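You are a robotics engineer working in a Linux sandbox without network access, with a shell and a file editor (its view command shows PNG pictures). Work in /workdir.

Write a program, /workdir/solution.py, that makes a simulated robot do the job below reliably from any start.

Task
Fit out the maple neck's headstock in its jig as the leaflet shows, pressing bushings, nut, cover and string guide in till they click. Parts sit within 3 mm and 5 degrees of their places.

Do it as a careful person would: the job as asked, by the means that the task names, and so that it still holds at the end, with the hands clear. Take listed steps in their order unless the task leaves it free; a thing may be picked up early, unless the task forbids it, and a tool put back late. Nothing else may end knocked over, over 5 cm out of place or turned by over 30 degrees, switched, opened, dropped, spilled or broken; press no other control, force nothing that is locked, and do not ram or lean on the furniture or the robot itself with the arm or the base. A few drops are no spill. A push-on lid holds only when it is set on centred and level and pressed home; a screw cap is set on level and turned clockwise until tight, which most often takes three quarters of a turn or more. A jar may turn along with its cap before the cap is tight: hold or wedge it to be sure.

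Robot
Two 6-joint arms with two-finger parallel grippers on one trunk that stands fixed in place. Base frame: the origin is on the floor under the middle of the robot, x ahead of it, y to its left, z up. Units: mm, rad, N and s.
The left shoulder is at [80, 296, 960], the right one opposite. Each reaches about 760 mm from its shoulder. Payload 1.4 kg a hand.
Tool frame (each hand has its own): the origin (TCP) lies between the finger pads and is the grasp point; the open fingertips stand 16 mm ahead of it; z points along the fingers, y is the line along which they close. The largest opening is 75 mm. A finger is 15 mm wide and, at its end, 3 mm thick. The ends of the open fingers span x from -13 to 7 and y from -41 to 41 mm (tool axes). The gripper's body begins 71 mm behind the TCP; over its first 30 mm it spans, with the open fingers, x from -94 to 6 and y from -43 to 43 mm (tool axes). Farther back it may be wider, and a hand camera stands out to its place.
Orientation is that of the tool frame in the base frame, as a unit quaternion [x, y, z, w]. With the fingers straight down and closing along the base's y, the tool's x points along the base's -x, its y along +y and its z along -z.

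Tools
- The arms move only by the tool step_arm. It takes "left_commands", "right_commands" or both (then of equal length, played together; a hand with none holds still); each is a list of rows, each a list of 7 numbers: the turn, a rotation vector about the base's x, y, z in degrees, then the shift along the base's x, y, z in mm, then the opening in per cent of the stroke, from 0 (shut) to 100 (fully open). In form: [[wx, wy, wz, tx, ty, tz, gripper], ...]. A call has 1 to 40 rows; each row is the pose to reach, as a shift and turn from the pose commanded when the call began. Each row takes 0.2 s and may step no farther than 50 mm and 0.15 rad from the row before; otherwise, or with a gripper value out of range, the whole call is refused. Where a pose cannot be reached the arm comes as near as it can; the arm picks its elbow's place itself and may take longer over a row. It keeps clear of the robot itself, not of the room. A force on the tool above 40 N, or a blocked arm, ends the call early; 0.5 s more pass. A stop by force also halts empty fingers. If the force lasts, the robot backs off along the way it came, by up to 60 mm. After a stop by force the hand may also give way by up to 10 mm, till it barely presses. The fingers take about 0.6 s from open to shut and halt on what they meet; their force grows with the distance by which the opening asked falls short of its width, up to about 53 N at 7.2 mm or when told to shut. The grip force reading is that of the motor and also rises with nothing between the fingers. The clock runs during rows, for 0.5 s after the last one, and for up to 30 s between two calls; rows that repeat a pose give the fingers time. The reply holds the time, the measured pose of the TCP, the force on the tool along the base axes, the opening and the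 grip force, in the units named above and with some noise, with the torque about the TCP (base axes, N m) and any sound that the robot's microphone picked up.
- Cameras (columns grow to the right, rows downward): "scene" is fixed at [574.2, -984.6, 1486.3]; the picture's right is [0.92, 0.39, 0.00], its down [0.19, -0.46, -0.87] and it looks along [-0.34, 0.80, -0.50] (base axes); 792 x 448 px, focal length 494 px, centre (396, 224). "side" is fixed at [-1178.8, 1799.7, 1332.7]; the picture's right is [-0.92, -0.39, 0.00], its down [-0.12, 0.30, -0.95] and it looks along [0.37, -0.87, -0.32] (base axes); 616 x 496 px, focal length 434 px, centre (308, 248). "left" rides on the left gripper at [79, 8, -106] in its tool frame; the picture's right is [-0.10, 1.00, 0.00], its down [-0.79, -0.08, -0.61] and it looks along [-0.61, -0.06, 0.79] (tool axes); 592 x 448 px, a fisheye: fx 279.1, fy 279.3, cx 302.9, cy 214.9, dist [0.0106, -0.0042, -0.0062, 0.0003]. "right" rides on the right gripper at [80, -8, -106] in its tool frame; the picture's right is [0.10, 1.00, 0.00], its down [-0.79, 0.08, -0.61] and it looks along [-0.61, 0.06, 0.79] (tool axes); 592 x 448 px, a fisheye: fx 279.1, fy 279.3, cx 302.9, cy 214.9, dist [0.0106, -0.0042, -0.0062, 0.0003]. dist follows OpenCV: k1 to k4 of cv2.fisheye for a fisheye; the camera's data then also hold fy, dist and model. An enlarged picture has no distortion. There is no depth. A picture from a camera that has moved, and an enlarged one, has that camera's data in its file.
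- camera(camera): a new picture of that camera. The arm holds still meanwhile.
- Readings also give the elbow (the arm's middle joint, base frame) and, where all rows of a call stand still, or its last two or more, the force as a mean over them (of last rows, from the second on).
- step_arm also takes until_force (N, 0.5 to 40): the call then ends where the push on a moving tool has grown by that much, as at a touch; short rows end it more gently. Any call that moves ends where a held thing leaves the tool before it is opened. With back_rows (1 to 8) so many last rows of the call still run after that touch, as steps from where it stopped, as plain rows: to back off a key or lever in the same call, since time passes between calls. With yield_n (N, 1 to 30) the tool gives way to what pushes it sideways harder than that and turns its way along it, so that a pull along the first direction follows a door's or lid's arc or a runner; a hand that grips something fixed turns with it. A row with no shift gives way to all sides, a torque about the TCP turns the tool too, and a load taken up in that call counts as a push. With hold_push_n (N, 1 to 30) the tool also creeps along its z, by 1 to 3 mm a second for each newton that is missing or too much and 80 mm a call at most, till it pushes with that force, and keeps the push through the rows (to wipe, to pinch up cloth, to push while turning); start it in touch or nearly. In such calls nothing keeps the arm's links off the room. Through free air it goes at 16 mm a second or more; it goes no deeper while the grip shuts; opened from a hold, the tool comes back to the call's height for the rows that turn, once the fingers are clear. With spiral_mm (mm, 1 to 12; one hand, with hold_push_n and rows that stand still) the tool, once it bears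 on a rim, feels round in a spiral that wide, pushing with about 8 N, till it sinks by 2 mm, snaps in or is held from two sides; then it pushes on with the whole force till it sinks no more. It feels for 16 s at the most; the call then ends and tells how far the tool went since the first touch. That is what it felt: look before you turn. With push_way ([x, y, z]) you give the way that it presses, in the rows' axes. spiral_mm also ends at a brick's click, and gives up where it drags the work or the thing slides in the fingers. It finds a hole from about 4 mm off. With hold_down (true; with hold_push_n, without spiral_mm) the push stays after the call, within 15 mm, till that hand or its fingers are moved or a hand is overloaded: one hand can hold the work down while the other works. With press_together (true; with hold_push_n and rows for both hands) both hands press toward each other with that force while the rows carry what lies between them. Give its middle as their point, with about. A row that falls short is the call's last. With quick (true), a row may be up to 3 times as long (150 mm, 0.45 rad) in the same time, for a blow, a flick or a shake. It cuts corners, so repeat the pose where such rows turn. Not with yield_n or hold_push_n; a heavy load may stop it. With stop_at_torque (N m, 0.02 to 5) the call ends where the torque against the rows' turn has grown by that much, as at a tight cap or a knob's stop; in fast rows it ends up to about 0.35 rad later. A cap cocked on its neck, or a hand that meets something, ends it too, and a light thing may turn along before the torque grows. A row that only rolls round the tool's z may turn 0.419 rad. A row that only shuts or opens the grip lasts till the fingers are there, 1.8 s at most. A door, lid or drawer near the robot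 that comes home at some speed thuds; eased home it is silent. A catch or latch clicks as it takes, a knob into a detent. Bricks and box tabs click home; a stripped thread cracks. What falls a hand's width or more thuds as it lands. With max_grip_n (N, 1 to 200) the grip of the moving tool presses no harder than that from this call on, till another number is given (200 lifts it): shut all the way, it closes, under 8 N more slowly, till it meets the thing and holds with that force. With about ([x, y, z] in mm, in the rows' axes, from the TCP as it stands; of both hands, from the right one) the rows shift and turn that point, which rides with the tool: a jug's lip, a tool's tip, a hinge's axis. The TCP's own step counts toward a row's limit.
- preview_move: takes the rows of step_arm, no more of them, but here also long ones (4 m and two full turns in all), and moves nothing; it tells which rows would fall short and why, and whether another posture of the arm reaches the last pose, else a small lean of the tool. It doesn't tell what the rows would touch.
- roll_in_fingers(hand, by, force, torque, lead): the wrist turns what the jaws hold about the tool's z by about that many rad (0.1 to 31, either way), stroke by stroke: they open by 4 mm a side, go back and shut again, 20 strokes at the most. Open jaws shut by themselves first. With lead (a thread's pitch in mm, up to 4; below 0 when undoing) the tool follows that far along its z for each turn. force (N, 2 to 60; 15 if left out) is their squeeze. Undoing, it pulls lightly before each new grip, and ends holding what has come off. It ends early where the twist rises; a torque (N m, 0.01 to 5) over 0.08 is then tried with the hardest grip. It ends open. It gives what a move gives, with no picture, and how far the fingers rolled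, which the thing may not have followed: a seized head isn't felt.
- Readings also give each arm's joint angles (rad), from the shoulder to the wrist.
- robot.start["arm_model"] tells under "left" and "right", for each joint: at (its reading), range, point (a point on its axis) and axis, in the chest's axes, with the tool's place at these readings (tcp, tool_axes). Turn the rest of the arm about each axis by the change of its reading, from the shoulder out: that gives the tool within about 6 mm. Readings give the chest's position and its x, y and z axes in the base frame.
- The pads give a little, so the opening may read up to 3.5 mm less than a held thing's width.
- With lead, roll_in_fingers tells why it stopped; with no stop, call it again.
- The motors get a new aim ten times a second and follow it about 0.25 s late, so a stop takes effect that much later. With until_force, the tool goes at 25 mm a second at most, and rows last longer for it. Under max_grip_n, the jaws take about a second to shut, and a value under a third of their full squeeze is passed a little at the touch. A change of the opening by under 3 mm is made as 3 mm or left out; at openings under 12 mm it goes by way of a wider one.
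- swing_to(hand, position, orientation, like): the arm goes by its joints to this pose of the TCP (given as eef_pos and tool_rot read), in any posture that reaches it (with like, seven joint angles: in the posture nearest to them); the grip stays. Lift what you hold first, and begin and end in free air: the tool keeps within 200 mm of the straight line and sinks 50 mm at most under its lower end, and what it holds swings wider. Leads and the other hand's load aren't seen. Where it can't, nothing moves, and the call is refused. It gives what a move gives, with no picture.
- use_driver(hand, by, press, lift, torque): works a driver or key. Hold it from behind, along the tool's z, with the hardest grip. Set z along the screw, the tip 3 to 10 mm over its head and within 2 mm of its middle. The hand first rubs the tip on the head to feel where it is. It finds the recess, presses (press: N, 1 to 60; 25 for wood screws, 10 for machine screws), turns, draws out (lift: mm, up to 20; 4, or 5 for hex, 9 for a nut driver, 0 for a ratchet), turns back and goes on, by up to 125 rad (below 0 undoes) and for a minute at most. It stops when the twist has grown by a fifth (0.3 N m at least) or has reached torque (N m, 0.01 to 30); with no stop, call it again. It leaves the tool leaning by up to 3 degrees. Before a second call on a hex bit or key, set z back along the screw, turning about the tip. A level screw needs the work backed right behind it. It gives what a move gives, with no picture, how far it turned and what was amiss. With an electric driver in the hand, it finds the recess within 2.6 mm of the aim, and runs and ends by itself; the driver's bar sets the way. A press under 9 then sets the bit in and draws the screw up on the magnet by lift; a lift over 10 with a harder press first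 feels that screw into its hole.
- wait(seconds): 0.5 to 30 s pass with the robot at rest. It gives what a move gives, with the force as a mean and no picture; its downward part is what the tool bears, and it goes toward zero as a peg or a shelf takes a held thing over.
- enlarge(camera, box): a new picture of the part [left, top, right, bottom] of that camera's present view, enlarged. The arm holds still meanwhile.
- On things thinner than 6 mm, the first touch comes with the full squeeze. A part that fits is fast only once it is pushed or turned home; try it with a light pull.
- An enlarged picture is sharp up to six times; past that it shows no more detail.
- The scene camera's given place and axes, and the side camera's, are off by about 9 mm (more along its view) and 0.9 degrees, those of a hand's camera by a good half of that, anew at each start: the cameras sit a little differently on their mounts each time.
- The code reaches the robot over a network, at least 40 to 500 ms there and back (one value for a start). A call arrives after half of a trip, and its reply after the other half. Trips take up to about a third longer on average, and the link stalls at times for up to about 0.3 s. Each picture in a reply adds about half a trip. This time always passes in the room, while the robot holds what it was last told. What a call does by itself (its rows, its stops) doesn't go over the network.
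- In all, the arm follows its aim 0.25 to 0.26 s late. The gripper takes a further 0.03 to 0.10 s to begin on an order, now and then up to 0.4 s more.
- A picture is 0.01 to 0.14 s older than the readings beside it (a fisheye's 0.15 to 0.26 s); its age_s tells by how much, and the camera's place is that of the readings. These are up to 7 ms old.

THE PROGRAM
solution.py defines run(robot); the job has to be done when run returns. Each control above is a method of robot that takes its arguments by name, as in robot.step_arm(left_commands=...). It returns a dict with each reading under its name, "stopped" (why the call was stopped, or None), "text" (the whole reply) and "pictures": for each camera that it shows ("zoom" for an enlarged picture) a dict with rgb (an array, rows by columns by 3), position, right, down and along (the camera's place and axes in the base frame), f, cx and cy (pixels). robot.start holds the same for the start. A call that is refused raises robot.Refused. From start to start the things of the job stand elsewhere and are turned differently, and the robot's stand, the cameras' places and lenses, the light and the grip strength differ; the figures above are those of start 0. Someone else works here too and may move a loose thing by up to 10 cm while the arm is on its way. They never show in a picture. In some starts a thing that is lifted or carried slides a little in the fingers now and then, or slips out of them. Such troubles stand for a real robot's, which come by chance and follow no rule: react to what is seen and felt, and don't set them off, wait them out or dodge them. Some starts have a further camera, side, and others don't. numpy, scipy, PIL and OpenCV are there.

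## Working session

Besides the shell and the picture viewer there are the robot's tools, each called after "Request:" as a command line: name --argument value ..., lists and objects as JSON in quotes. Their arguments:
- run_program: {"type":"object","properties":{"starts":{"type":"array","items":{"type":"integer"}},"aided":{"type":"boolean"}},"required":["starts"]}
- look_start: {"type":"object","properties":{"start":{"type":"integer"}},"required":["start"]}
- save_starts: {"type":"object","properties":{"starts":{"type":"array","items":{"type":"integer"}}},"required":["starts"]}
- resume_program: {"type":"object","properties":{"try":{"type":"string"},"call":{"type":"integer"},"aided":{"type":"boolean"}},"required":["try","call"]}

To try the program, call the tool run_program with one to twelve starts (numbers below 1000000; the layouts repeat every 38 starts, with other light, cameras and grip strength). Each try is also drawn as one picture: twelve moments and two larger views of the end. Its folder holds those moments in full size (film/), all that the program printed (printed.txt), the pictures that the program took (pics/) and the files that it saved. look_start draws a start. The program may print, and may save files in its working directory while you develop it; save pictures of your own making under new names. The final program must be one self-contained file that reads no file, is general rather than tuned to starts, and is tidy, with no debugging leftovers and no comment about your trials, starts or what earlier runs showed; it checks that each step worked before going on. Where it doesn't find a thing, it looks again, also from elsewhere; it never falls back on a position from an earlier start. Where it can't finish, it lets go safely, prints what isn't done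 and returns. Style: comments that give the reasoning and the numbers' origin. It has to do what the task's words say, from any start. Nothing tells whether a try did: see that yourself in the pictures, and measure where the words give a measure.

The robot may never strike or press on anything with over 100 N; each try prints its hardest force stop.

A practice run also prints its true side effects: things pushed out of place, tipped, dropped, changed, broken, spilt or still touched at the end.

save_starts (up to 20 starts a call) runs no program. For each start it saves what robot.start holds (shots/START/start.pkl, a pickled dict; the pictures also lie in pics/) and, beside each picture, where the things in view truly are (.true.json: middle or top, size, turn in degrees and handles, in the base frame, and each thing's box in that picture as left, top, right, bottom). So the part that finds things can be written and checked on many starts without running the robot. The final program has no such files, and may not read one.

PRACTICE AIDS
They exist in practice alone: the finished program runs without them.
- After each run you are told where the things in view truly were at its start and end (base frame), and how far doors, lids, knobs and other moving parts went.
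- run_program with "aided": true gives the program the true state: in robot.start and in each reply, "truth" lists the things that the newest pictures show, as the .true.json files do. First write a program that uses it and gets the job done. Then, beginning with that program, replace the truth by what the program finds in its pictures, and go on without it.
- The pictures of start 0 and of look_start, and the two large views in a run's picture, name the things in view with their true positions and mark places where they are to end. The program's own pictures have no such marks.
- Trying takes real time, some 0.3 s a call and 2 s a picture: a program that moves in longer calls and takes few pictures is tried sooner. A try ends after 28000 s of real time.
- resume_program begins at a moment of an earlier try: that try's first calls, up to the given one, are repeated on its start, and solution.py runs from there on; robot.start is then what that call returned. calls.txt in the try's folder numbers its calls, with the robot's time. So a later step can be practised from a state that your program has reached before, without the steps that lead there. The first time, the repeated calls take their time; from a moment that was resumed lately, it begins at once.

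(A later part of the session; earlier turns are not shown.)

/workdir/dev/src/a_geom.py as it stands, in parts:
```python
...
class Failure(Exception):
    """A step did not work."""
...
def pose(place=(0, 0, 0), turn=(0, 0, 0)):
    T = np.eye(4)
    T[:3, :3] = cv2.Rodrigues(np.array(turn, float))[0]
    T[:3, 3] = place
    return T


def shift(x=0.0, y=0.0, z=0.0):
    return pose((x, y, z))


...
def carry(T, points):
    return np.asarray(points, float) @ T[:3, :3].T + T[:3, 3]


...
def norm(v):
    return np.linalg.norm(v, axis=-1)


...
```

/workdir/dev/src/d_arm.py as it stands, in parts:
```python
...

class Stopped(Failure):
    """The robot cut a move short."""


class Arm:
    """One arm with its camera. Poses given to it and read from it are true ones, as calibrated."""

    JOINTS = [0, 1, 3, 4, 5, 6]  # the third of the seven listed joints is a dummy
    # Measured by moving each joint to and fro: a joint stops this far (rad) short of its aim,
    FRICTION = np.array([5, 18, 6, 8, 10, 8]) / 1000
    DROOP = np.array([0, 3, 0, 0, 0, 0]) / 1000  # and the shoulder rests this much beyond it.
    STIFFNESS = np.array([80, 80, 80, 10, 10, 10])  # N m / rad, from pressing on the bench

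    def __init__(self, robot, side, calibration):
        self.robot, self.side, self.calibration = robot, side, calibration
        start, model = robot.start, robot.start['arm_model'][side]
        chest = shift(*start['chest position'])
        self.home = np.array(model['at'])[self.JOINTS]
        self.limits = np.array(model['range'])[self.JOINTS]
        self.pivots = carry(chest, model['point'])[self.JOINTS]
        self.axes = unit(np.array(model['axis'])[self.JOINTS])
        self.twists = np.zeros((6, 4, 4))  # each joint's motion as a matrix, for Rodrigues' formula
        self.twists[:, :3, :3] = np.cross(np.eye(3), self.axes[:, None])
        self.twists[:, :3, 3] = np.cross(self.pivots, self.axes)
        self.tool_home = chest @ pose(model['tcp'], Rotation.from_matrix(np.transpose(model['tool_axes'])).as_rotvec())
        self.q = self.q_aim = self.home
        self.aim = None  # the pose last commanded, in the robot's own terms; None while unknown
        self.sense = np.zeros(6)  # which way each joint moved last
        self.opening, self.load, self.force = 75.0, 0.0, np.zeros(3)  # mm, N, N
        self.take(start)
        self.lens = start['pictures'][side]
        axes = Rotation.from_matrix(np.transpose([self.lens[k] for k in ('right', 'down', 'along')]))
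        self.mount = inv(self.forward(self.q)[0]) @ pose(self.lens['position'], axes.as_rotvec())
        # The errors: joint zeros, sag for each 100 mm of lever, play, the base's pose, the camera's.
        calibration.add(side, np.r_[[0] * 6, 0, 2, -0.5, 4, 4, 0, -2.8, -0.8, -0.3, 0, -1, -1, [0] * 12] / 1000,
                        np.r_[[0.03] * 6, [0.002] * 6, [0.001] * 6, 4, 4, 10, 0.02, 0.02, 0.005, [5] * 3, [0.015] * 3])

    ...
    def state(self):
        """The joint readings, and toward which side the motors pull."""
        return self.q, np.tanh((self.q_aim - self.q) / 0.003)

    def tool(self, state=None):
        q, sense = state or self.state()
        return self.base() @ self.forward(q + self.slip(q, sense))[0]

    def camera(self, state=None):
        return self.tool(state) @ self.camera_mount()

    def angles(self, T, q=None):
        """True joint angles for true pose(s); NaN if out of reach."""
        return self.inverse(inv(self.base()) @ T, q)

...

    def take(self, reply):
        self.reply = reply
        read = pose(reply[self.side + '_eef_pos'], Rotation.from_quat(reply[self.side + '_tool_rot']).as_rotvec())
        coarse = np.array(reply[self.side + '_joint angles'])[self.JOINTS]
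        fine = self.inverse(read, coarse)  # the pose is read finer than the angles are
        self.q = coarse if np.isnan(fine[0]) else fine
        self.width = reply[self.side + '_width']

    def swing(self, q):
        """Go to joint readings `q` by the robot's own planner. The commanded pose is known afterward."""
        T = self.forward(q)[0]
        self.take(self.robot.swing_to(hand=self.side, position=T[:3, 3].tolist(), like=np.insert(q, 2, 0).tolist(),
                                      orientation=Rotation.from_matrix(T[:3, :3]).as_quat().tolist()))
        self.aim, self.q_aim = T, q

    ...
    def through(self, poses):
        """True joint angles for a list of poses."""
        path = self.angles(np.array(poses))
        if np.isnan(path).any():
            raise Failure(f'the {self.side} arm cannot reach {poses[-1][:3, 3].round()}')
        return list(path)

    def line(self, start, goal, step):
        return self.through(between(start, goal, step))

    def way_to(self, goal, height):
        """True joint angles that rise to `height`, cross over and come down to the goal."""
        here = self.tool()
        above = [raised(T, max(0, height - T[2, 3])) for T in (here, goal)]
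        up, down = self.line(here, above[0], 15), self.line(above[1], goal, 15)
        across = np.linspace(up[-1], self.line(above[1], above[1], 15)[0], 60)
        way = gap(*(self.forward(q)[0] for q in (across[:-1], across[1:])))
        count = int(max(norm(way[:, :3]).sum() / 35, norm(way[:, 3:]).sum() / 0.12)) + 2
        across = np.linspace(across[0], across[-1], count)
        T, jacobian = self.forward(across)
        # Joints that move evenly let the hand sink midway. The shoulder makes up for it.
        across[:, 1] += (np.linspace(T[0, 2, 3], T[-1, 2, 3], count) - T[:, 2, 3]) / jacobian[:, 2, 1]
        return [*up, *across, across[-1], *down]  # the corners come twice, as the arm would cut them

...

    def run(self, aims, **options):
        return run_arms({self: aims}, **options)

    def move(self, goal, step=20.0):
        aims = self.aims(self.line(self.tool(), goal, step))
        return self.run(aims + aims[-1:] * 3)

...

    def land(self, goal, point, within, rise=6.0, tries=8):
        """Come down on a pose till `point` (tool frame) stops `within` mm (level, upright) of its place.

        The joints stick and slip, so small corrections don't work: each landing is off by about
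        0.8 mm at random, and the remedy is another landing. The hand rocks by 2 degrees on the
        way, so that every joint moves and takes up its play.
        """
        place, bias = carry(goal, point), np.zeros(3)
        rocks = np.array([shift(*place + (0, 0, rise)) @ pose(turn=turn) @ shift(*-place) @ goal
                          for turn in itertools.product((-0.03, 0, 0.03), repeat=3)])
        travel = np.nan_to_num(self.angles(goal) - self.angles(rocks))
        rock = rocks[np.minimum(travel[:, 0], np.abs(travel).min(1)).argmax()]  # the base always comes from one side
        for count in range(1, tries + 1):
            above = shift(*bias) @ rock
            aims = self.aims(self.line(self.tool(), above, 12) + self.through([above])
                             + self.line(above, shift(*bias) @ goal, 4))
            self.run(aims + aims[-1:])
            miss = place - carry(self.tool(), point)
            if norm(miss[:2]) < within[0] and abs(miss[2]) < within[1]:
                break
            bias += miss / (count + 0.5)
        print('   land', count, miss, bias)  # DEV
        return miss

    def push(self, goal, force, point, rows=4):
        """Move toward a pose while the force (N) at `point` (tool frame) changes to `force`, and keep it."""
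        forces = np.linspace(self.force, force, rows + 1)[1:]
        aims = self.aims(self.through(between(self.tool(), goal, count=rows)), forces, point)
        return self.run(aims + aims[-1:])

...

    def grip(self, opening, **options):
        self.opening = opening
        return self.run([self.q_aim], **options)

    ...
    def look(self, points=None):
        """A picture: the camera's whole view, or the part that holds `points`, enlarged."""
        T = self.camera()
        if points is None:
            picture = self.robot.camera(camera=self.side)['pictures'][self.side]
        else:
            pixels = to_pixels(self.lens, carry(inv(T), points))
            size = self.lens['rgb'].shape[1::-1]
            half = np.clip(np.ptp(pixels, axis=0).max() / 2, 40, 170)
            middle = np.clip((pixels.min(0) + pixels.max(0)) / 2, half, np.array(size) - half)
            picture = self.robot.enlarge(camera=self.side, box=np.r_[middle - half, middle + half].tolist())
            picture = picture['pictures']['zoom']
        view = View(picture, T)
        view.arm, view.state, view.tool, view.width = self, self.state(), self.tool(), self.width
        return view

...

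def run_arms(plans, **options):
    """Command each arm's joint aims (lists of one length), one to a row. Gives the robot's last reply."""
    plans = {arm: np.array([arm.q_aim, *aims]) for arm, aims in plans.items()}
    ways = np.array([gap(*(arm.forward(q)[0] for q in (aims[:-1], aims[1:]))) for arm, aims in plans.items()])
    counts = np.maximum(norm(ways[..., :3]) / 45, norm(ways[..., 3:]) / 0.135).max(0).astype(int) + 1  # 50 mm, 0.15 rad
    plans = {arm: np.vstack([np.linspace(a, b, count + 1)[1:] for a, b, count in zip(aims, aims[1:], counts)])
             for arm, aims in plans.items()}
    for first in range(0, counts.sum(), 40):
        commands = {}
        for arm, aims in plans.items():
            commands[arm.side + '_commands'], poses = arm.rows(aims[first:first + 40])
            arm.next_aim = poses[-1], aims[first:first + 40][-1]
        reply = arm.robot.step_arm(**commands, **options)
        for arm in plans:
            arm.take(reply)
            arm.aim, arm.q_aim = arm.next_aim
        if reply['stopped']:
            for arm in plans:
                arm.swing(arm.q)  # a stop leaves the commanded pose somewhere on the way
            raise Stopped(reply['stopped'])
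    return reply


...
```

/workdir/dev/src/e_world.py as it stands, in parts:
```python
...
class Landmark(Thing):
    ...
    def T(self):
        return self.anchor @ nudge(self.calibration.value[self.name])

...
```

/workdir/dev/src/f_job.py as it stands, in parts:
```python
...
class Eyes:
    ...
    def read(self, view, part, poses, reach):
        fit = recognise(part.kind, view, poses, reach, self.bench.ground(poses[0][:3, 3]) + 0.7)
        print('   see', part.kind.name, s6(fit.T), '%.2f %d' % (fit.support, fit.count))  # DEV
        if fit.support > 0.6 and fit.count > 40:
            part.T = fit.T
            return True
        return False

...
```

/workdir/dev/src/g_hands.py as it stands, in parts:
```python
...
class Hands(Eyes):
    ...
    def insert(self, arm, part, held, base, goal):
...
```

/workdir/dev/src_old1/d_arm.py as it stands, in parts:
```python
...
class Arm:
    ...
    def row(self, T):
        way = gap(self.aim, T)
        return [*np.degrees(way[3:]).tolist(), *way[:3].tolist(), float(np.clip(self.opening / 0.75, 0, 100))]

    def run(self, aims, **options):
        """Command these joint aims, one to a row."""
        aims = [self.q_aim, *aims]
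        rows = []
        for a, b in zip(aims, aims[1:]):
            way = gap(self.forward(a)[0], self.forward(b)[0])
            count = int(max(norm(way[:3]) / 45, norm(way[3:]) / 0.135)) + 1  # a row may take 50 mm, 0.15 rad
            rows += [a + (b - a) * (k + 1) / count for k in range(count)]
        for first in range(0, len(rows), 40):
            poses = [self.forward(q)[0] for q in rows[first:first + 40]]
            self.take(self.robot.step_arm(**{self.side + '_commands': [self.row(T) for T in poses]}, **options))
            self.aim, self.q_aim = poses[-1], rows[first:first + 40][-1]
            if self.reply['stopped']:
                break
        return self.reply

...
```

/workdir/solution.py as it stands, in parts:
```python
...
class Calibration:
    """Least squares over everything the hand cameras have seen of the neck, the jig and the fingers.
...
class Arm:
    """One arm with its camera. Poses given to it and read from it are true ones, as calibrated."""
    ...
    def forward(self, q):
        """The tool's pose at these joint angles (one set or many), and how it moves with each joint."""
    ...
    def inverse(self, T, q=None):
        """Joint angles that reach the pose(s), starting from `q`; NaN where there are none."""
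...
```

```bash
cd /workdir; cat runs/032_start5/printed.txt | cut -c1-220; head -60 runs/031_start5/printed.txt | cut -c1-200
```

```text
jig [ 0.28  0.13  0.24  0.01 -0.01  0.03] 0.988950276243094 181
head [-20.7  -38.46  15.93   0.23   0.01 179.94] 0.90 178
head [ -20.66   37.68   16.02   -0.11    0.02 -179.92] 0.93 180
head [-20.67  -0.43  16.01   0.23   0.25 179.83] 0.88 194
head [20.91 38.38 16.    0.03 -0.11  0.22] 0.73 176
head [ 20.7  -37.87  16.01   0.    -0.1   -0.07] 0.76 170
head [20.54 -0.3  16.06  0.01 -0.19 -0.19] 0.67 174
neck grip right [120  10   0   0] 0.050218836470281705 0.2974377560404109 2.7472388374877332
neck grip left [470   0   0   0] 0.0 0.41879447876429343 2.7948324314287825
   neck right [-0.33 -1.1  -0.42  0.03 -0.08 -0.01] 0.98 269
   land 4 [-0.53 -0.23  0.93] [ 1.07  1.53 -0.02]
   neck left [-0.68  0.45 -0.42  0.07  0.15  0.17] 0.90 239
   land 2 [-0.62 -0.78  0.3 ] [ 0.98 -0.52  0.74]
[43.2, 54.8]
   neck right [ 0.09 -0.49 -0.63  0.22 -0.29  0.06] 0.98 184
   neck left [ 0.82  0.7  -0.45 -0.04 -0.05 -0.21] 0.90 172
   neck left [ 0.02 -0.04 -0.   -0.13  0.41  0.02] 0.90 172
   neck right [ 0.03  0.01  0.14  0.18 -0.22 -0.01] 0.98 181
   miss 41 [-2.03 -0.37  3.8 ] [ 1.79 -0.37  1.2 ] buttons [0.53 0.2  0.21 0.   0.01 0.02] 0.30 252
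   neck right [-0.01 -0.01  0.03 -0.07 -0.39  0.01] 0.98 175
   miss 30.0 [1.47 0.7  1.35] [-0.63  0.7  -2.08] buttons [ 0.6   0.85  0.02 -0.    0.02  0.04] 0.40 248
   neck right [ 0.01  0.01  0.18  0.02 -0.38 -0.02] 1.00 173
   miss 30.0 [-0.04 -0.32 -0.93] [ 0.17 -0.32  1.15] buttons [0.2  0.05 1.14 0.01 0.   0.01] 0.39 248
   neck right [-0.    0.   -0.04  0.03  0.05 -0.02] 1.00 173
   miss 26.0 [-0.67 -0.72 -4.74] [ 0.17 -0.72 -2.85] buttons [ 0.91  0.49  0.56  0.01  0.   -0.01] 0.39 248
   neck right [ 0.   -0.01  0.08  0.   -0.17  0.  ] 1.00 173
   miss 22.0 [-0.8  -1.4  -5.05] [ 0.17 -1.4  -6.85] buttons [ 0.88  0.41  0.41  0.01  0.   -0.02] 0.43 248
   neck right [-0.02 -0.01 -0.15 -0.04  0.42  0.  ] 0.99 176
   miss 30.0 [ 0.83 -0.44 -4.51] [ 0.01 -0.44 -1.29] buttons [0.63 0.6  1.81 0.02 0.01 0.04] 0.35 248
   neck right [-0.    0.02  0.03  0.09 -0.16 -0.02] 0.98 173
   miss 30.0 [ 0.14 -0.56 -1.48] [ 1.44 -0.56 -0.32] buttons [1.12 0.62 0.69 0.   0.01 0.  ] 0.35 248
   neck right [ 0.01  0.02  0.02  0.02 -0.   -0.  ] 0.99 173
   miss 26.0 [ 0.11 -0.73 -3.18] [ 1.44 -0.73 -4.32] buttons [ 0.8   0.66  0.1   0.    0.01 -0.05] 0.40 248
   neck right [ 0.01 -0.01  0.13 -0.05 -0.52  0.01] 1.00 169
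   miss 22.0 [ 0.34 -0.91 -2.43] [ 1.44 -0.91 -8.32] buttons [ 0.53  0.73 -0.07  0.   -0.01 -0.06] 0.43 247
   neck right [-0.01 -0.04  0.17  0.   -0.39  0.  ] 0.99 169
   miss 14 [0.79 1.08 2.45] [0.87 1.08 2.07] buttons [ 0.63  0.16 -0.18 -0.   -0.02 -0.05] 0.57 249
   neck right [-0.01  0.03  0.04 -0.08  0.03 -0.01] 0.98 168
   miss 3 [-0.37  1.48 -3.76] [-1.86  1.48 -2.21] buttons [ 0.72  0.21  0.09 -0.01 -0.03  0.  ] 0.68 250
   neck right [ 0.01  0.01 -0.02  0.07 -0.13  0.01] 0.95 166
   miss 3 [-0.6  -0.64  0.95] [-1.13 -0.64 -0.01] buttons [ 0.53  0.14  0.63  0.   -0.04 -0.32] 0.79 249
   neck right [ 0.01  0.01 -0.    0.03 -0.04 -0.01] 0.95 166
   miss 3 [-0.4  -0.89  1.02] [-0.6  -0.89  0.26] buttons [ 0.29  0.38 -0.21  0.   -0.05 -0.42] 0.74 246
   neck right [-0.01 -0.03  0.04  0.08  0.16 -0.02] 0.94 168
   miss 3 [-0.36 -0.76  2.49] [-0.56 -0.76  0.36] buttons [ 0.38  0.61  0.82  0.    0.05 -0.35] 0.78 246
   neck right [ 0.    0.02 -0.03  0.06  0.05 -0.01] 0.96 169
   miss 3 [-0.43 -0.55  1.82] [-0.26 -0.55  0.86] buttons [ 0.17  0.51  1.    0.01  0.   -0.33] 0.78 246
   neck right [-0.01 -0.02  0.    0.06 -0.1  -0.01] 0.95 169
   miss 0 [-0.64 -0.58 -0.26] [-0.27 -0.58 -1.36] buttons [ 0.36  0.87  0.27  0.    0.   -0.34] 0.69 249
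[ 0.88  1.52  0.63 -0.    0.14  0.21] 0.9957805907172996
== checkpoint neck call 74
calls 74 pics 23 real 56 s cpu 3 s
move [ 389.03 -119.33  739.97   -0.12    0.18   28.94] cost 0.03 right [ 547.97 -204.33  755.95   -0.02   -0.04    1.09] True tilt 10
   see machine head [ 389.76 -120.23  739.91   -0.03    0.1    28.82] 0.91 222
   land 2 [ 0.14  0.12 -0.84] [0.57 0.84 0.06]
   grip [-0.03  0.04  0.85] 4.6
   held [ 0.44 -0.16 -0.03 -0.4  -0.81  0.17] 0.99 91
   base [ 0.13  1.09 -0.01 -0.09  0.06  0.08] 0.97 192
   land 2 [0.81 0.96 1.18] [ 1.33 -0.41  0.62]
   land   [ 1.65 -3.43  0.82] [-5.85 -5.36  0.06]
   touch  [ 1.14 -2.73 -2.14] [-6.05 -5.17  0.04]
   slide  [-0.97 -0.35 -4.55] [-5.72 -5.34 -0.08]
   right  [-1.11  0.8  -5.02] [-0.09  0.   -0.02]
   sink   [-0.15 -0.64 -5.36] [-0.31  0.01 -0.07]
   held [ 2.09 -0.62  0.86 -1.4  -4.87 -0.15] 0.75 87
   base [-0.06  0.26 -0.75 -0.06  0.17  0.01] 0.97 174
   seated [-0.13  1.    0.58  0.03 -0.01  0.03] 0.88 189
move [ 385.17 -251.13  739.97    0.01    0.08    5.  ] cost 0.03 right [ 548.69 -242.33  755.97   -0.02   -0.04    1.09] True tilt 10
   see machine head [ 384.9  -253.08  739.96    0.03    0.05    4.81] 0.85 220
   land 6 [-0.39  0.47 -0.58] [0.25 0.21 0.88]
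   grip [0.45 0.5  0.5 ] 4.6
   held [ 1.47 -0.13  0.17 -0.17 -0.5   1.63] 0.99 89
   base [ 0.2   0.3  -0.16 -0.01 -0.01  0.02] 0.97 210
   land 1 [ 0.81 -0.75  0.94] [0. 0. 0.]
   land   [ 1.69 -1.72  1.07] [-5.72 -5.66 -0.12]
   touch  [ 0.16 -0.55 -5.11] [-5.31 -5.27  0.19]
   slide  [-0.5   0.04 -4.64] [-5.25 -5.92 -0.24]
   right  [-1.03  0.73 -5.28] [ 0.2  -0.14 -0.03]
   sink   [-0.16 -0.11 -5.41] [-0.02  0.12 -0.02]
   held [ 1.85  0.12  0.39  0.42 -2.02 -0.08] 0.84 85
   base [-0.05  0.05 -0.71 -0.04  0.22  0.04] 0.97 186
   seated [-0.74  0.75  1.43  0.05  0.24  1.24] 0.72 192
move [ 445.46 -335.76  739.98   -0.2    -0.04   73.56] cost 0.10 right [ 549.41 -280.32  755.98   -0.02   -0.04    1.09] True tilt 10
   see machine head [ 445.06 -338.8   739.87   -0.06   -0.03   72.8 ] 0.97 214
   land 5 [-0.52 -0.01  0.29] [ 1.77 -0.41  1.14]
   grip [ 0.4   0.24 -0.36] 4.6
   held [ 0.56 -0.65 -0.5  -0.54  0.03  1.39] 0.81 155
   base [ 0.17  0.28 -0.26  0.2   0.02  0.11] 0.96 76
   land 1 [-0.46 -1.08 -0.25] [0. 0. 0.]
   land   [ 2.96 -1.38  2.25] [-5.54 -5.58  0.1 ]
   touch  [ 0.04 -0.52 -5.32] [-5.65 -5.04 -0.01]
   slide  [-1.15  0.05 -5.1 ] [-5.63 -5.59 -0.21]
   right  [-1.87 -0.13 -5.22] [ 0.14  0.16 -0.13]
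   sink   [-0.25  0.19 -5.02] [-0.01  0.2   0.04]
   held [ 1.08 -1.24 -0.6  -1.45 -0.2   2.04] 0.50 158
   base [ 0.15  0.37 -0.33  0.1   0.08  0.06] 0.96 52
   seated [ 0.11  0.16  1.09 -0.08 -0.07 -0.21] 0.87 188
move [ 463.84   -6.96  740.      0.29    0.09 -172.97] cost 0.04 right [ 505.98 -205.13  755.92    0.07   -0.03 -178.91] True tilt 10
   see machine head [ 464.77   -8.96  739.96    0.09   -0.15 -173.43] 0.92 237
   land 2 [-1.19 -0.43 -0.72] [-0.01  1.43  1.82]
   grip [1.37 0.04 0.49] 4.6
   held [ 0.25  0.31  0.38  0.42  0.06 -0.96] 0.91 180
   base [ 0.13  0.57 -0.01 -0.    0.07 -0.02] 0.98 141
   land 1 [1.14 1.24 1.24] [0. 0. 0.]
   land   [ 3.64 -1.25  0.76] [-5.27 -5.94 -0.14]
   touch  [ 3.13 -2.23 -0.96] [-5.43 -5.73  0.03]
   slide  [-0.69  1.29 -4.48] [-5.54 -5.65  0.22]
   right  [-0.72  2.81 -4.19] [-0.04  0.15 -0.16]
   sink   [ 0.19  1.36 -4.57] [0.27 0.15 0.02]
   held [-0.77 -0.05  1.2  -0.33  3.36 -0.29] 0.85 177
   base [-0.22 -0.18 -0.51 -0.07  0.21  0.02] 0.98 135
   seated [-1.02  0.49 -0.28 -0.04 -0.39  0.11] 0.96 186
```

```bash
cd /workdir; for d in runs/024_start0 runs/024_start5 runs/023_start0 runs/023_start5 runs/034_start5; do echo $d; ls -la --time-style=full-iso $d | head -12 | cut -c30-; tail -1 $d/printed.txt; done; python3 - <<'E'
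import pickle
L=pickle.load(open('/workdir/runs/034_start5/log.pkl','rb'))
c=L['calls'][51];print(c[0]);print({k:v for k,v in c[2].items() if k not in('truth',)})
for c in L['calls']:
    if c[0]=='enlarge': print({k:v for k,v in c[2].items()});break
E
du -sh runs; df -h /workdir | tail -1
```

```text
runs/024_start0

4096 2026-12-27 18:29:24.319920414 +0000 .
4096 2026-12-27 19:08:45.292006705 +0000 ..
 780 1970-01-01 00:00:00.000000000 +0000 calls.txt
4096 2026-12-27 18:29:24.303920413 +0000 film
1436 1970-01-01 00:00:00.000000000 +0000 film.png
5098 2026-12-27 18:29:17.989810695 +0000 log.pkl
4096 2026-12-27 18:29:17.835038234 +0000 pics
2653 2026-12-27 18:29:17.991920182 +0000 printed.txt
9576 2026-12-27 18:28:26.412004999 +0000 solution.py
<run_path>.Failure: the left arm cannot reach [385. 362. 848.]
runs/024_start5

4096 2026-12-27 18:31:57.667926018 +0000 .
4096 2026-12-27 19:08:45.292006705 +0000 ..
4726 1970-01-01 00:00:00.000000000 +0000 calls.txt
0177 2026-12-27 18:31:45.782052536 +0000 ck_heads.pkl
0347 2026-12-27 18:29:53.595921484 +0000 ck_survey.pkl
4096 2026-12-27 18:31:57.643926017 +0000 film
7621 1970-01-01 00:00:00.000000000 +0000 film.png
6014 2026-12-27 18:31:45.787925584 +0000 log.pkl
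4096 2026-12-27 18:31:45.686034461 +0000 pics
6763 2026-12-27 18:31:45.791925584 +0000 printed.txt
9576 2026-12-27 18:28:25.897048830 +0000 solution.py
calls 236 pics 60 real 199 s cpu 20 s
runs/023_start0

4096 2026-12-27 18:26:46.943914662 +0000 .
4096 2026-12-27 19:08:45.292006705 +0000 ..
1580 1970-01-01 00:00:00.000000000 +0000 calls.txt
0338 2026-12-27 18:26:41.283914455 +0000 ck_survey.pkl
4096 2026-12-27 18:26:46.931914661 +0000 film
3126 1970-01-01 00:00:00.000000000 +0000 film.png
3787 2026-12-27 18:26:41.287927215 +0000 log.pkl
4096 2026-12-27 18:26:40.837622112 +0000 pics
5202 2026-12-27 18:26:41.291914455 +0000 printed.txt
9353 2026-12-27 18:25:29.961584126 +0000 solution.py
ValueError: Expected `matrix` to have shape (3, 3) or (N, 3, 3), got (21, 24, 3, 3)
runs/023_start5

4096 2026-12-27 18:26:38.011914335 +0000 .
4096 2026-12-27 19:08:45.292006705 +0000 ..
1407 1970-01-01 00:00:00.000000000 +0000 calls.txt
0340 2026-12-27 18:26:32.527914135 +0000 ck_survey.pkl
4096 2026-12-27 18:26:38.003914335 +0000 film
9529 1970-01-01 00:00:00.000000000 +0000 film.png
1007 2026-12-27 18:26:32.535914135 +0000 log.pkl
4096 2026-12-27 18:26:32.130419611 +0000 pics
4656 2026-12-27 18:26:32.535914135 +0000 printed.txt
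9353 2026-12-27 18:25:29.144115045 +0000 solution.py
ValueError: Expected `matrix` to have shape (3, 3) or (N, 3, 3), got (21, 24, 3, 3)
runs/034_start5

4096 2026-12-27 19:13:17.872016668 +0000 .
4096 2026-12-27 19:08:45.292006705 +0000 ..
1446 1970-01-01 00:00:00.000000000 +0000 calls.txt
4096 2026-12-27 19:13:17.780016664 +0000 film
3455 1970-01-01 00:00:00.000000000 +0000 film.png
0656 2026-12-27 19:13:01.508016070 +0000 log.pkl
4096 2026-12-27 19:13:01.365927629 +0000 pics
9906 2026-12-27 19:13:01.512016070 +0000 printed.txt
1455 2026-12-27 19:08:45.296058642 +0000 solution.py
calls 264 pics 32 real 255 s cpu 8 s
step_arm
{'stopped': None, 'text': "time_s: 512.6\nleft_eef_pos: [305.9, 395.9, 954.2]\nleft_tool_rot: [-0.025, 1.0, -0.006, 0.018]\nleft_contact_force: [1.5, 0.8, -0.1]\nleft_moment: [0.0, -0.09, -0.03]\nleft_width: 61.8\nleft_grasp_force: 0.1\nleft_joint angles: [-0.339, 0.106, 0.0, 1.81, 1.196, 1.548, -0.288]\nleft_elbow: [106.0, 315.9, 1221.9]\nright_eef_pos: [501.5, -288.5, 799.7]\nright_tool_rot: [0.004, 0.98, -0.023, 0.199]\nright_contact_force: [0.2, -1.5, 21.0]\nright_moment: [0.14, -0.03, 0.1]\nright_width: 7.8\nright_grasp_force: 0.1\nright_joint angles: [0.047, 0.632, 0.0, 1.745, 0.367, 1.635, 0.042]\nright_elbow: [236.0, -292.1, 1172.8]\nright joints allow a turn about the tool's z of: [2.094, -2.094]\nchest position: [-0.2, 0.2, 959.9]\nchest axes: [[1.0, 0.0, 0.0004], [0.0, 1.0, -0.0002], [-0.0004, 0.0002, 1.0]]\nheard: snap", 'time_s': 512.6, 'left_eef_pos': [305.9, 395.9, 954.2], 'left_tool_rot': [-0.025, 1.0, -0.006, 0.018], 'left_contact_force': [1.5, 0.8, -0.1], 'left_moment': [0.0, -0.09, -0.03], 'left_width': 61.8, 'left_grasp_force': 0.1, 'left_joint angles': [-0.339, 0.106, 0.0, 1.81, 1.196, 1.548, -0.288], 'left_elbow': [106.0, 315.9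, 1221.9], 'right_eef_pos': [501.5, -288.5, 799.7], 'right_tool_rot': [0.004, 0.98, -0.023, 0.199], 'right_contact_force': [0.2, -1.5, 21.0], 'right_moment': [0.14, -0.03, 0.1], 'right_width': 7.8, 'right_grasp_force': 0.1, 'right_joint angles': [0.047, 0.632, 0.0, 1.745, 0.367, 1.635, 0.042], 'right_elbow': [236.0, -292.1, 1172.8], "right joints allow a turn about the tool's z of": [2.094, -2.094], 'chest position': [-0.2, 0.2, 959.9], 'chest axes': [[1.0, 0.0, 0.0004], [0.0, 1.0, -0.0002], [-0.0004, 0.0002, 1.0]], 'heard': 'snap', 'pictures': {}}
{'stopped': None, 'text': '2.10 times; it has an f, cx and cy of its own', '2.10 times; it has an f, cx and cy of its own': '', 'truth': [{'name': 'fretted maple neck', 'centre': [525.0, 3.0, 784.0], 'size': [646.0, 72.0, 27.0], 'yaw': -90.0, 'tilt': 0, 'foot_top_z': [770.0, 797.0]}, {'name': 'gold machine head', 'centre': [560.0, -290.0, 777.0], 'size': [18.0, 48.0, 40.0], 'yaw': -90.0, 'tilt': 0, 'foot_top_z': [757.0, 797.0]}, {'name': 'gold machine head', 'centre': [491.0, -215.0, 777.0], 'size': [18.0, 48.0, 40.0], 'yaw': 90.0, 'tilt': 0, 'foot_top_z': [757.0, 797.0]}, {'name': 'gold machine head', 'centre': [559.0, -252.0, 777.0], 'size': [18.0, 48.0, 40.0], 'yaw': -90.0, 'tilt': 0, 'foot_top_z': [757.0, 797.0]}, {'name': 'gold machine head', 'centre': [491.0, -252.0, 777.0], 'size': [18.0, 48.0, 40.0], 'yaw': 90.0, 'tilt': 0, 'foot_top_z': [757.0, 797.0]}, {'name': 'gold machine head', 'centre': [559.0, -214.0, 777.0], 'size': [18.0, 48.0, 40.0], 'yaw': -90.0, 'tilt': 0, 'foot_top_z': [757.0, 797.0]}, {'name': 'gold machine head', 'centre': [492.0, -290.0, 777.0], 'size': [18.0, 48.0, 40.0], 'yaw': 90.0, 'tilt': 0, 'foot_top_z': [757.0, 797.0]}, {'name': 'gold bushing', 'centre': [430.0, 362.0, 757.0], 'size': [14.0, 14.0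, 11.0], 'yaw': -78.0, 'tilt': 0, 'foot_top_z': [752.0, 763.0]}, {'name': 'gold bushing', 'centre': [430.0, 326.0, 757.0], 'size': [14.0, 14.0, 11.0], 'yaw': -86.0, 'tilt': 0, 'foot_top_z': [752.0, 763.0]}, {'name': 'gold bushing', 'centre': [418.0, 246.0, 757.0], 'size': [14.0, 14.0, 11.0], 'yaw': -94.0, 'tilt': 0, 'foot_top_z': [752.0, 763.0]}, {'name': 'gold bushing', 'centre': [419.0, 209.0, 757.0], 'size': [14.0, 14.0, 11.0], 'yaw': -96.0, 'tilt': 0, 'foot_top_z': [752.0, 763.0]}, {'name': 'gold bushing', 'centre': [415.0, 155.0, 757.0], 'size': [14.0, 14.0, 11.0], 'yaw': -96.0, 'tilt': 0, 'foot_top_z': [752.0, 763.0]}, {'name': 'truss rod cover', 'centre': [425.0, 115.0, 753.0], 'size': [30.0, 24.0, 11.0], 'yaw': -90.0, 'tilt': 0, 'foot_top_z': [748.0, 759.0]}, {'name': 'silver string guide', 'centre': [425.0, 73.0, 753.0], 'size': [12.0, 12.0, 19.0], 'yaw': -90.0, 'tilt': 0, 'foot_top_z': [744.0, 763.0]}, {'name': 'white string nut', 'centre': [425.0, 37.0, 757.0], 'size': [6.0, 43.0, 11.0], 'yaw': -90.0, 'tilt': 0, 'foot_top_z': [752.0, 763.0]}, {'name': 'leaflet', 'centre': [755.0, -95.0, 873.0], 'size': [420.0, 193.0, 265.0], 'yaw': -75.0, 'tilt': 0, 'foot_top_z': [740.0, 1005.0]}], 'pictures': {'zoom': {'position': array([ 437.1, -234. ,  951.5]), 'right': array([-0.066 ,  0.9976, -0.0211]), 'down': array([0.6917, 0.0609, 0.7197]), 'along': array([ 0.7192,  0.0329, -0.694 ]), 'f': 586.0, 'cx': 303.1, 'cy': 604.9, 'age_s': 0.249}}}
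780M	runs
/dev/vda        252G  2.9G   79G   4% /
```

```bash
cd /workdir; cp -r dev/src dev/src_old3; python3 - <<'E'
import re
p='dev/src/d_arm.py';s=open(p).read()
def rep(a,b,n=1):
    global s
    assert s.count(a)>=1,a
    s=s.replace(a,b)
rep("""    FRICTION = np.array([5, 18, 6, 8, 10, 8]) / 1000
    DROOP = np.array([0, 3, 0, 0, 0, 0]) / 1000  # and the shoulder rests this much beyond it.""",
"""    FRICTION = np.array([4.3, 20, 9, 9, 8.3, 7.3]) / 1000
    DROOP = np.array([0, 3.2, 3, 0.4, 0, 0]) / 1000  # and its weight carries it this much farther down.""")
rep("""        self.opening, self.load, self.force = 75.0, 0.0, np.zeros(3)  # mm, N, N
""","""        self.opening, self.load, self.force = 75.0, 0.0, np.zeros(3)  # mm, N, N
        self.clicked = False
""")
rep("""        return self.q, np.tanh((self.q_aim - self.q) / 0.003)
""","""        # No weight loads the base joint, so it stays on the side of its play that it last moved to.
        return self.q, np.r_[self.sense[0], np.tanh((self.q_aim - self.q) / 0.003)[1:]]
""")
rep("""    def take(self, reply):
        self.reply = reply
""","""    def call(self, control, **arguments):
        try:
            reply = getattr(self.robot, control)(**arguments)
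        except self.robot.Refused as refusal:
            raise Failure(f'{control} was refused: {refusal}') from None
        self.clicked |= any(sound in str(reply.get('heard')) for sound in ('snap', 'click'))
        return reply

    def take(self, reply):
""")
rep("""        self.take(self.robot.swing_to(hand=self.side, position=T[:3, 3].tolist(), like=np.insert(q, 2, 0).tolist(),
                                      orientation=Rotation.from_matrix(T[:3, :3]).as_quat().tolist()))""",
"""        self.take(self.call('swing_to', hand=self.side, position=T[:3, 3].tolist(), like=np.insert(q, 2, 0).tolist(),
                            orientation=Rotation.from_matrix(T[:3, :3]).as_quat().tolist()))""")
rep("""        across = np.linspace(up[-1], self.line(above[1], above[1], 15)[0], 60)
""","""        over = self.through(above[1:])[0]
        across = np.linspace(up[-1], over - (0.015, 0, 0, 0, 0, 0), 60)  # the base always comes from one side
""")
rep("""        return [*up, *across, across[-1], *down]  # the corners come twice, as the arm would cut them""",
"""        return [*up, *across, across[-1], over, *down]  # the corners come twice, as the arm would cut them""")
a=s.index("    def land(");b=s.index("    def push(")
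s=s[:a]+'''    def land(self, goal, point, within, rise=6.0):
        """Come down on a pose till `point` (tool frame) stops about `within` mm (level, upright) of its place.

        The joints stick and slip, so small corrections don't work: each landing is off by about
        1 mm at random, and the remedy is another landing. The hand rocks by 2 degrees on the
        way, so that every joint moves and takes up its play.
        """
        place, bias = carry(goal, point), np.zeros(3)
        rocks = np.array([shift(*place + (0, 0, rise)) @ pose(turn=turn) @ shift(*-place) @ goal
                          for turn in itertools.product((-0.03, 0, 0.03), repeat=3)])
        travel = np.nan_to_num(self.angles(goal) - self.angles(rocks))
        rock = rocks[np.minimum(travel[:, 0], np.abs(travel).min(1)).argmax()]  # the base comes from its usual side
        for count in range(1, 15):
            above = shift(*bias) @ rock
            aims = self.aims(self.line(self.tool(), above, 12) + self.through([above])
                             + self.line(above, shift(*bias) @ goal, 4))
            self.run(aims + aims[-1:])
            miss = place - carry(self.tool(), point)
            print('   land', count, miss, bias) if count == 14 else None  # DEV
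            if np.all((norm(miss[:2]), abs(miss[2])) < np.multiply(within, 0.9 + 0.1 * count)):
                print('   land', count, miss, bias)  # DEV
                return
            bias = np.clip(bias + miss / min(count + 0.5, 4), -3.5, 3.5)
        raise Failure(f'the {self.side} hand is kept from its place')

'''+s[b:]
rep("self.robot.camera(camera=self.side)['pictures'][self.side]","self.call('camera', camera=self.side)['pictures'][self.side]")
rep("""            picture = self.robot.enlarge(camera=self.side, box=np.r_[middle - half, middle + half].tolist())
            picture = picture['pictures']['zoom']""","""            box = np.r_[middle - half, middle + half].tolist()
            picture = self.call('enlarge', camera=self.side, box=box)['pictures']['zoom']""")
rep("reply = arm.robot.step_arm(**commands, **options)","reply = arm.call('step_arm', **commands)")
rep("def run_arms(plans, **options):","def run_arms(plans):")
rep('''one to a row. Gives the robot's last reply."""''','''one to a row."""''')
rep("""            raise Stopped(reply['stopped'])
    return reply
""","""            raise Failure(f"a move was stopped: {reply['stopped']}")
""")
rep('''class Stopped(Failure):
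    """The robot cut a move short."""


''','')
rep("""    def run(self, aims, **options):
        return run_arms({self: aims}, **options)""","""    def run(self, aims):
        run_arms({self: aims})""")
rep("return self.run(aims + aims[-1:] * 3)","self.run(aims + aims[-1:] * 3)")
rep("return self.run(aims + aims[-1:])","self.run(aims + aims[-1:])")
rep("""    def grip(self, opening, **options):
        self.opening = opening
        return self.run([self.q_aim], **options)""","""    def grip(self, opening):
        self.opening = opening
        self.run([self.q_aim])""")
open(p,'w').write(s)
E
grep -n "def glide" -A4 dev/src/d_arm.py; cat runs/024_start0/printed.txt | head -40 | cut -c1-160; sed -n 1,60p runs/024_start5/printed.txt | cut -c1-160
```

```text
257:    def glide(self, goal, force=(0, 0, 0), point=(0, 0, 0)):
258-        """A short move by the joints, which wanders about half as much as one by rows."""
259-        self.swing(self.aims(self.through([goal]), force, point)[0])
260-
261-    def land(self, goal, point, within, rise=6.0):
find [ 412.3  -111.68  743.96    1.09   -1.83    1.47] 0.9973333333333333 375
sight right (0, 20, 14.0) 25 -40 [-4.98  0.67  1.68] 1.00 327 chi 0.3
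sight right (0, 20, 14.0) 0 50 [-1.67 -2.58 -0.51] 1.00 313 chi 0.5
sight right (0, 80, 14.0) 30 0 [-1.22 -0.53  0.24] 0.99 262 chi 0.8
sight right (0, 100, 14.0) 15 80 [1.1  0.91 0.58] 0.99 201 chi 1.6
sight right (0, 20, 14.0) 10 -80 [ 0.14 -1.06 -0.08] 1.00 348 chi 0.6
find [ 617.14 -151.64  741.47   -0.04   -0.1     0.07] 0.9867924528301887 530
sight right (0, 0, 21.0) 35 -35 [-1.26 -0.08  0.02] 0.95 526 chi 1.5
sight right (0, 0, 21.0) 30 40 [-1.5  -0.31 -0.83] 0.94 527 chi 1.4
sight right (0, 0, 21.0) 30 0 [-0.32  0.04 -0.51] 0.96 530 chi 1.5
sight right (0, 0, 21.0) 10 0 [ 0.25  0.04 -0.3 ] 0.96 530 chi 1.6
fingers [0.39 0.   0.37 0.14 0.   0.51] 0.7560137457044673
sight left (0, 500, 26.0) 5 0 [17.75  3.19 -0.26] 0.89 258 chi 0.2
sight left (0, 500, 26.0) 25 -40 [-3.13  3.31  3.36] 0.92 215 chi 0.5
sight left (0, 480, 26.0) 0 50 [-1.97 -1.92  0.29] 0.92 170 chi 0.3
sight left (0, 430, 26.0) 30 0 [ 0.92 -0.27  0.91] 0.97 208 chi 0.4
sight left (0, 400, 26.0) 15 80 [ 0.85  0.35 -0.03] 0.98 233 chi 0.5
sight left (0, 480, 26.0) 10 -80 [0.12 1.08 0.14] 0.81 206 chi 1.3
calls 43 pics 20 real 51 s cpu 5 s
Traceback (most recent call last):
  File "solution.py", line 1361, in run
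    try: _run(rec)
         ~~~~^^^^^
  File "solution.py", line 1297, in run
    e=Hands(robot);e.calibrate();e.survey();b=e.bench
                   ~~~~~~~~~~~^^
  File "solution.py", line 1125, in calibrate
    self.sight(left, bench.neck, (0, 260, FRETBOARD), 20, -40, 80)
    ~~~~~~~~~~^^^^^^^^^^^^^^^^^^^^^^^^^^^^^^^^^^^^^^^^^^^^^^^^^^^^
  File "solution.py", line 1101, in sight
    self.go(arm, vantage(arm, place, back, tilt, yaw))
    ~~~~~~~^^^^^^^^^^^^^^^^^^^^^^^^^^^^^^^^^^^^^^^^^^^
  File "solution.py", line 1075, in go
    arm.travel(goal, CRUISE + hang)
    ~~~~~~~~~~^^^^^^^^^^^^^^^^^^^^^
  File "solution.py", line 688, in travel
find [ 295.69 -259.27  741.99   -0.91    2.15   -0.29] 0.9947089947089947 378
sight right (0, 20, 14.0) 25 -40 [ 1.86  8.26 -1.99] 1.00 342 chi 0.3
sight right (0, 20, 14.0) 0 50 [0.18 1.86 0.76] 1.00 320 chi 0.6
sight right (0, 80, 14.0) 30 0 [-0.03  0.13  0.45] 0.99 272 chi 0.8
sight right (0, 100, 14.0) 15 80 [ 0.31  0.81 -0.18] 0.99 229 chi 1.2
sight right (0, 20, 14.0) 10 -80 [ 0.1  -0.82 -0.07] 1.00 343 chi 1.1
find [ 527.98 -251.56  741.03   -0.08    0.06   -0.02] 0.9962264150943396 530
sight right (0, 0, 21.0) 35 -35 [ 0.82 -0.12  0.31] 0.99 530 chi 1.0
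sight right (0, 0, 21.0) 30 40 [0.38 0.32 0.3 ] 0.95 528 chi 0.9
sight right (0, 0, 21.0) 30 0 [-0.2  -0.58 -0.09] 0.98 530 chi 1.1
sight right (0, 0, 21.0) 10 0 [ 0.91 -0.42  0.14] 0.97 515 chi 1.9
fingers [ 0.13 -0.46  0.6   0.09 -0.03 -0.36] 0.726027397260274
sight left (0, 500, 26.0) 5 0 [ -9.01 -12.38  -1.45] 0.88 222 chi 0.1
sight left (0, 500, 26.0) 25 -40 [ 1.61  4.87 -0.45] 0.92 215 chi 0.2
sight left (0, 480, 26.0) 0 50 [ 0.2  -1.54  0.74] 0.92 189 chi 0.3
sight left (0, 430, 26.0) 30 0 [ 0.11 -1.65  0.12] 0.97 207 chi 0.6
sight left (0, 400, 26.0) 15 80 [-0.18  0.68 -0.42] 0.99 172 chi 0.5
sight left (0, 480, 26.0) 10 -80 [-0.05  0.18  0.31] 0.82 236 chi 0.8
sight left (0, 260, 26.0) 20 -40 [-0.78 -0.67  0.24] 0.98 154 chi 1.2
fingers [ 0.19 -0.09  0.21 -0.07 -0.05  0.3 ] 0.7793103448275862
sight left (0, 538, 42) 15 0 [-0.33  0.66 -1.42] 0.97 180 chi 5.1
sight left (0, 538, 42) 30 -30 [ 0.08 -1.3  -0.93] 0.97 180 chi 3.4
sight left (0, 210, 12.0) 5 0 [ 0.49  0.17 -0.52] 0.97 153 chi 1.4
sight left (0, -55, 12.0) 5 0 [-0.49 -1.04 -0.98] 0.94 143 chi 1.8
   see nut [422.73  45.71 751.84  -0.01  -0.     1.06] 0.81 113
   see string guide [422.07  81.69 743.85   0.03   0.02   0.96] 0.92 175
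   see truss rod cover [421.26 123.63 747.82  -0.04  -0.05   0.97] 0.99 186
   see bushing [411.12 163.51 751.84  -0.03  -0.03   0.96] 0.96 165
   see bushing [414.39 217.72 751.84  -0.01   0.03   0.93] 0.95 176
   see bushing [412.21 254.84 751.84  -0.01   0.01   0.96] 0.97 176
   see bushing [411.65 299.9  751.84  -0.01  -0.03   0.96] 0.94 176
   see bushing [423.42 333.99 751.85   0.01   0.05   0.98] 0.94 171
   see bushing [422.25 370.31 751.84   0.01   0.01   0.97] 0.99 163
scan right [ 426.97 -204.63  740.  ] 19
   see machine head [465.55 -97.16 739.96   0.13  -0.01 -75.3 ] 0.86 256
   see machine head [ 463.84   -6.96  740.      0.29    0.09 -172.97] 0.98 243
   see machine head [ 396.69 -165.86  739.97    0.02    0.02 -103.99] 0.95 226
   see machine head [ 389.03 -119.33  739.97   -0.12    0.18   28.94] 0.78 215
   see machine head [ 445.46 -335.76  739.98   -0.2    -0.04   73.56] 0.88 250
   see machine head [ 385.17 -251.13  739.97    0.01    0.08    5.  ] 0.84 217
jig [ 527.71 -242.73  739.95   -0.02   -0.04    1.09] rack in jig [-100.16  367.84    0.1     0.02    0.06   -0.13]
== checkpoint survey call 76
move [ 389.03 -119.33  739.97   -0.12    0.18   28.94] cost 0.03 right [ 547.97 -204.33  755.95   -0.02   -0.04    1.09] True tilt 10
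   see machine head [ 388.67 -120.52  739.97    0.01   -0.07   29.11] 0.90 221
   grip [0.22 0.36 0.42] 4.6
   held [ 0.53 -0.19 -0.23 -0.15 -0.37 -0.46] 0.96 94
   base [-0.28 -1.06 -1.13 -0.04  0.24 -0.1 ] 0.97 203
   tap [0 0] [-0.69  0.39  7.24 -0.45  0.06  0.31] [-0.51  1.88  1.68 -0.52  0.52  0.47] [1.75, -0.01, 6.99]
   seated [ 0.11 -0.48  1.    0.08  0.01  0.5 ] 0.87 185
move [ 385.17 -251.13  739.97    0.01    0.08    5.  ] cost 0.03 right [ 548.69 -242.33  755.97   -0.02   -0.04    1.09] True tilt 10
   see machine head [ 384.51 -252.7   739.97    0.02    0.02    4.84] 0.84 223
   grip [ 0.22 -1.4  -0.05] 4.6
   held [ 0.65 -0.18 -0.19 -0.07 -0.56 -0.9 ] 0.99 92
   base [ 0.17  0.17 -0.25  0.05  0.07 -0.07] 0.97 192
   tap [0 0] [ 0.89  0.28  7.17  0.19 -0.43  0.22] [-0.62 -0.25 -0.06  0.16 -0.16  0.17] [-2.75, -0.24, 5.81]
   seated [ 0.07  0.07  0.63  0.1  -0.17  0.04] 0.85 179
move [ 445.46 -335.76  739.98   -0.2    -0.04   73.56] cost 0.10 right [ 549.41 -280.32  755.98   -0.02   -0.04    1.09] True tilt 10
   see machine head [ 444.72 -336.55  739.88   -0.03    0.01   72.99] 0.97 218
   grip [ 1.44  0.95 -0.05] 4.6
   held [ 0.59 -0.63 -0.12  0.39  0.72  0.65] 0.85 158
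```

```bash
cd /workdir; python3 - <<'E'
exec(open('dev/lib.py').read())
L=pickle.load(open('runs/024_start0/log.pkl','rb'))
print(L['start']['arm_model']['left']['range'])
for c in L['calls'][-6:]:
    print(c[0],c[2].get('left_joint angles'),c[2].get('left_eef_pos'))
print(L['views'][-1]['tool'])
E
grep -n "def vantage" -A12 runs/024_start0/solution.py; cat dev/tab.py | head -30
```

```text
[[-2.58309, 3.01942], [-1.53589, 2.05949], [0.0, 0.0], [0.03491, 3.05433], [-1.53589, 1.53589], [0.03491, 3.10669], [-2.05949, 2.05949]]
step_arm [-0.044, 0.035, 0.0, 2.431, 0.066, 1.531, -0.075] [390.8, 310.8, 847.9]
enlarge None None
step_arm [0.072, 0.316, 0.0, 1.984, 0.738, 1.82, 1.424] [402.4, 274.7, 847.2]
enlarge None None
step_arm [-0.136, 0.326, 0.0, 1.946, 0.78, 1.388, -1.56] [406.9, 360.6, 852.9]
enlarge None None
[[ -0.17   0.98   0.03 385.21]
 [  0.97   0.18  -0.17 362.3 ]
 [ -0.17   0.    -0.99 849.34]
 [  0.     0.     0.     1.  ]]
989:def vantage(arm, point, back, tilt=5, yaw=0):
990-    """A pose in reach, as near as can be to the one asked, that shows the point clear of the fingers."""
991-    grid = np.array(list(itertools.product(range(0, 55, 5), range(-90, 91, 10))))
992-    aside = shift(0.325 * (106 + back) - 79, 0, -back)  # the point lies 18 degrees off the fingers' direction
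993-    poses = np.array([hand_at(point, *angles) @ aside for angles in grid])
994-    cost = np.where(arm.room(poses) > 0.1, np.abs(grid - (tilt, yaw)) @ (1, 0.3), np.inf)
995-    if np.isinf(cost.min()):
996-        raise Failure(f'the {arm.side} arm cannot look at {np.round(point)}')
997-    return poses[cost.argmin()]
998-
999-
1000-# --------------------------------------------------------------------------- choosing grips
1001-
import json,glob,pickle,numpy as np
for s in range(20):
    seen={}
    for f in glob.glob(f'shots/{s}/pics/*.true.json'):
        for t in json.load(open(f))['things']:
            seen[(t['name'],tuple(t['centre']))]=t
    st=pickle.load(open(f'shots/{s}/start.pkl','rb'))
    print('==',s,'L',st['left_eef_pos'],'R',st['right_eef_pos'],'scene',st['pictures']['scene']['position'],list(st['pictures']))
    by={}
    for (n,c),t in seen.items(): by.setdefault(n,[]).append(t)
    for n,l in by.items():
        print('  ',n[-12:],l[0]['size'],' '.join('(%d,%d,%d|%d%s)'%(*t['centre'],t['yaw'],'' if not t['tilt'] else ' T%d'%t['tilt']) for t in l))
```

```bash
cd /workdir; cat > dev/t.py <<'E'
exec(open('dev/lib.py').read())
st=pickle.load(open('shots/0/start.pkl','rb'))
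class R: start=st
c=Calibration();a=Arm(R,'left',c)
L=pickle.load(open('runs/024_start0/log.pkl','rb'))
T=L['views'][-1]['tool'];print(a.angles(np.array([T])))
rng=np.random.default_rng(0)
lo=np.array([-1,-.3,.3,-.6,.9,-2]);hi=np.array([1,1.6,2.7,1.5,2.2,2])
q=rng.uniform(lo,hi,(20000,6));T=a.forward(q)[0]
ok=(T[:,2,2]<-0.55)&(T[:,2,3]>740)&(T[:,2,3]<1000)&(T[:,0,3]>200)
q,T=q[ok],T[ok];r=a.inverse(T);bad=np.isnan(r[:,0]);print(len(q),bad.sum(),(np.abs(r-q).max(1)>0.02).sum());print(q[bad][:20])
E
python3 dev/t.py; grep -n "def inverse" -A18 runs/024_start0/solution.py | head -30;  grep -n "def travel" -A14 runs/024_start0/solution.py
```

```text
[[-0.14  0.33  1.95  0.85  1.4  -1.54]]
4341 0 0
[]
562:    def inverse(self, T, q=None):
563-        """Joint angles that reach the pose(s), starting from `q`; NaN where there are none."""
564-        if q is None:
565-            out = T[..., :2, 3] - self.pivots[0, :2]
566-            bearing = np.arctan2(out[..., 1], out[..., 0])
567-            roll = wrap(bearing - np.arctan2(-T[..., 0, 1], T[..., 1, 1]), 2 * np.pi)
568-            q = np.stack(np.broadcast_arrays(bearing * self.axes[0, 2], 0.6, 1.4, 0.9, np.pi / 2, roll), -1)
569-        weight = np.repeat([1, 200], 3)
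570-        for _ in range(25):
571-            now, jacobian = self.forward(q)
572-            miss, jacobian = gap(now, T) * weight, jacobian * weight[:, None]
573-            if np.all(norm(miss) < 0.01):
574-                break
575-            across = np.swapaxes(jacobian, -1, -2)
576-            step = np.linalg.solve(across @ jacobian + 4 * np.eye(6), across @ miss[..., None])[..., 0]
577-            q = np.clip(q + step * np.minimum(1, 0.5 / (np.abs(step).max(-1, keepdims=True) + 1e-9)), *self.limits.T)
578-        return np.where(norm(miss)[..., None] < 0.05, q, np.nan)
579-
580-    # ---- the calibrated model
687:    def travel(self, goal, height):
688-        aims = self.aims(self.way_to(goal, height))
689-        return self.run(aims + aims[-1:])
690-
691-    def creep(self, turns):
692-        """Aims that turn some joints by a little, while the others rest against their friction."""
693-        go = np.abs(turns) > 0.001
694-        want = self.q + self.slip(*self.state()) + turns
695-        self.sense = np.where(go, np.sign(turns), self.sense)
696-        moving = want - self.slip(self.q, self.sense) + self.FRICTION * self.sense - self.DROOP
697-        return np.where(go, moving, self.q + 0.5 * self.FRICTION * self.sense)
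698-
699-    def trim(self, goal, point, within, upright=1.0, drop=0.0):
700-        """The joint turns that bring `point` (tool frame) to its place at the goal; None if it is there.
701-
```

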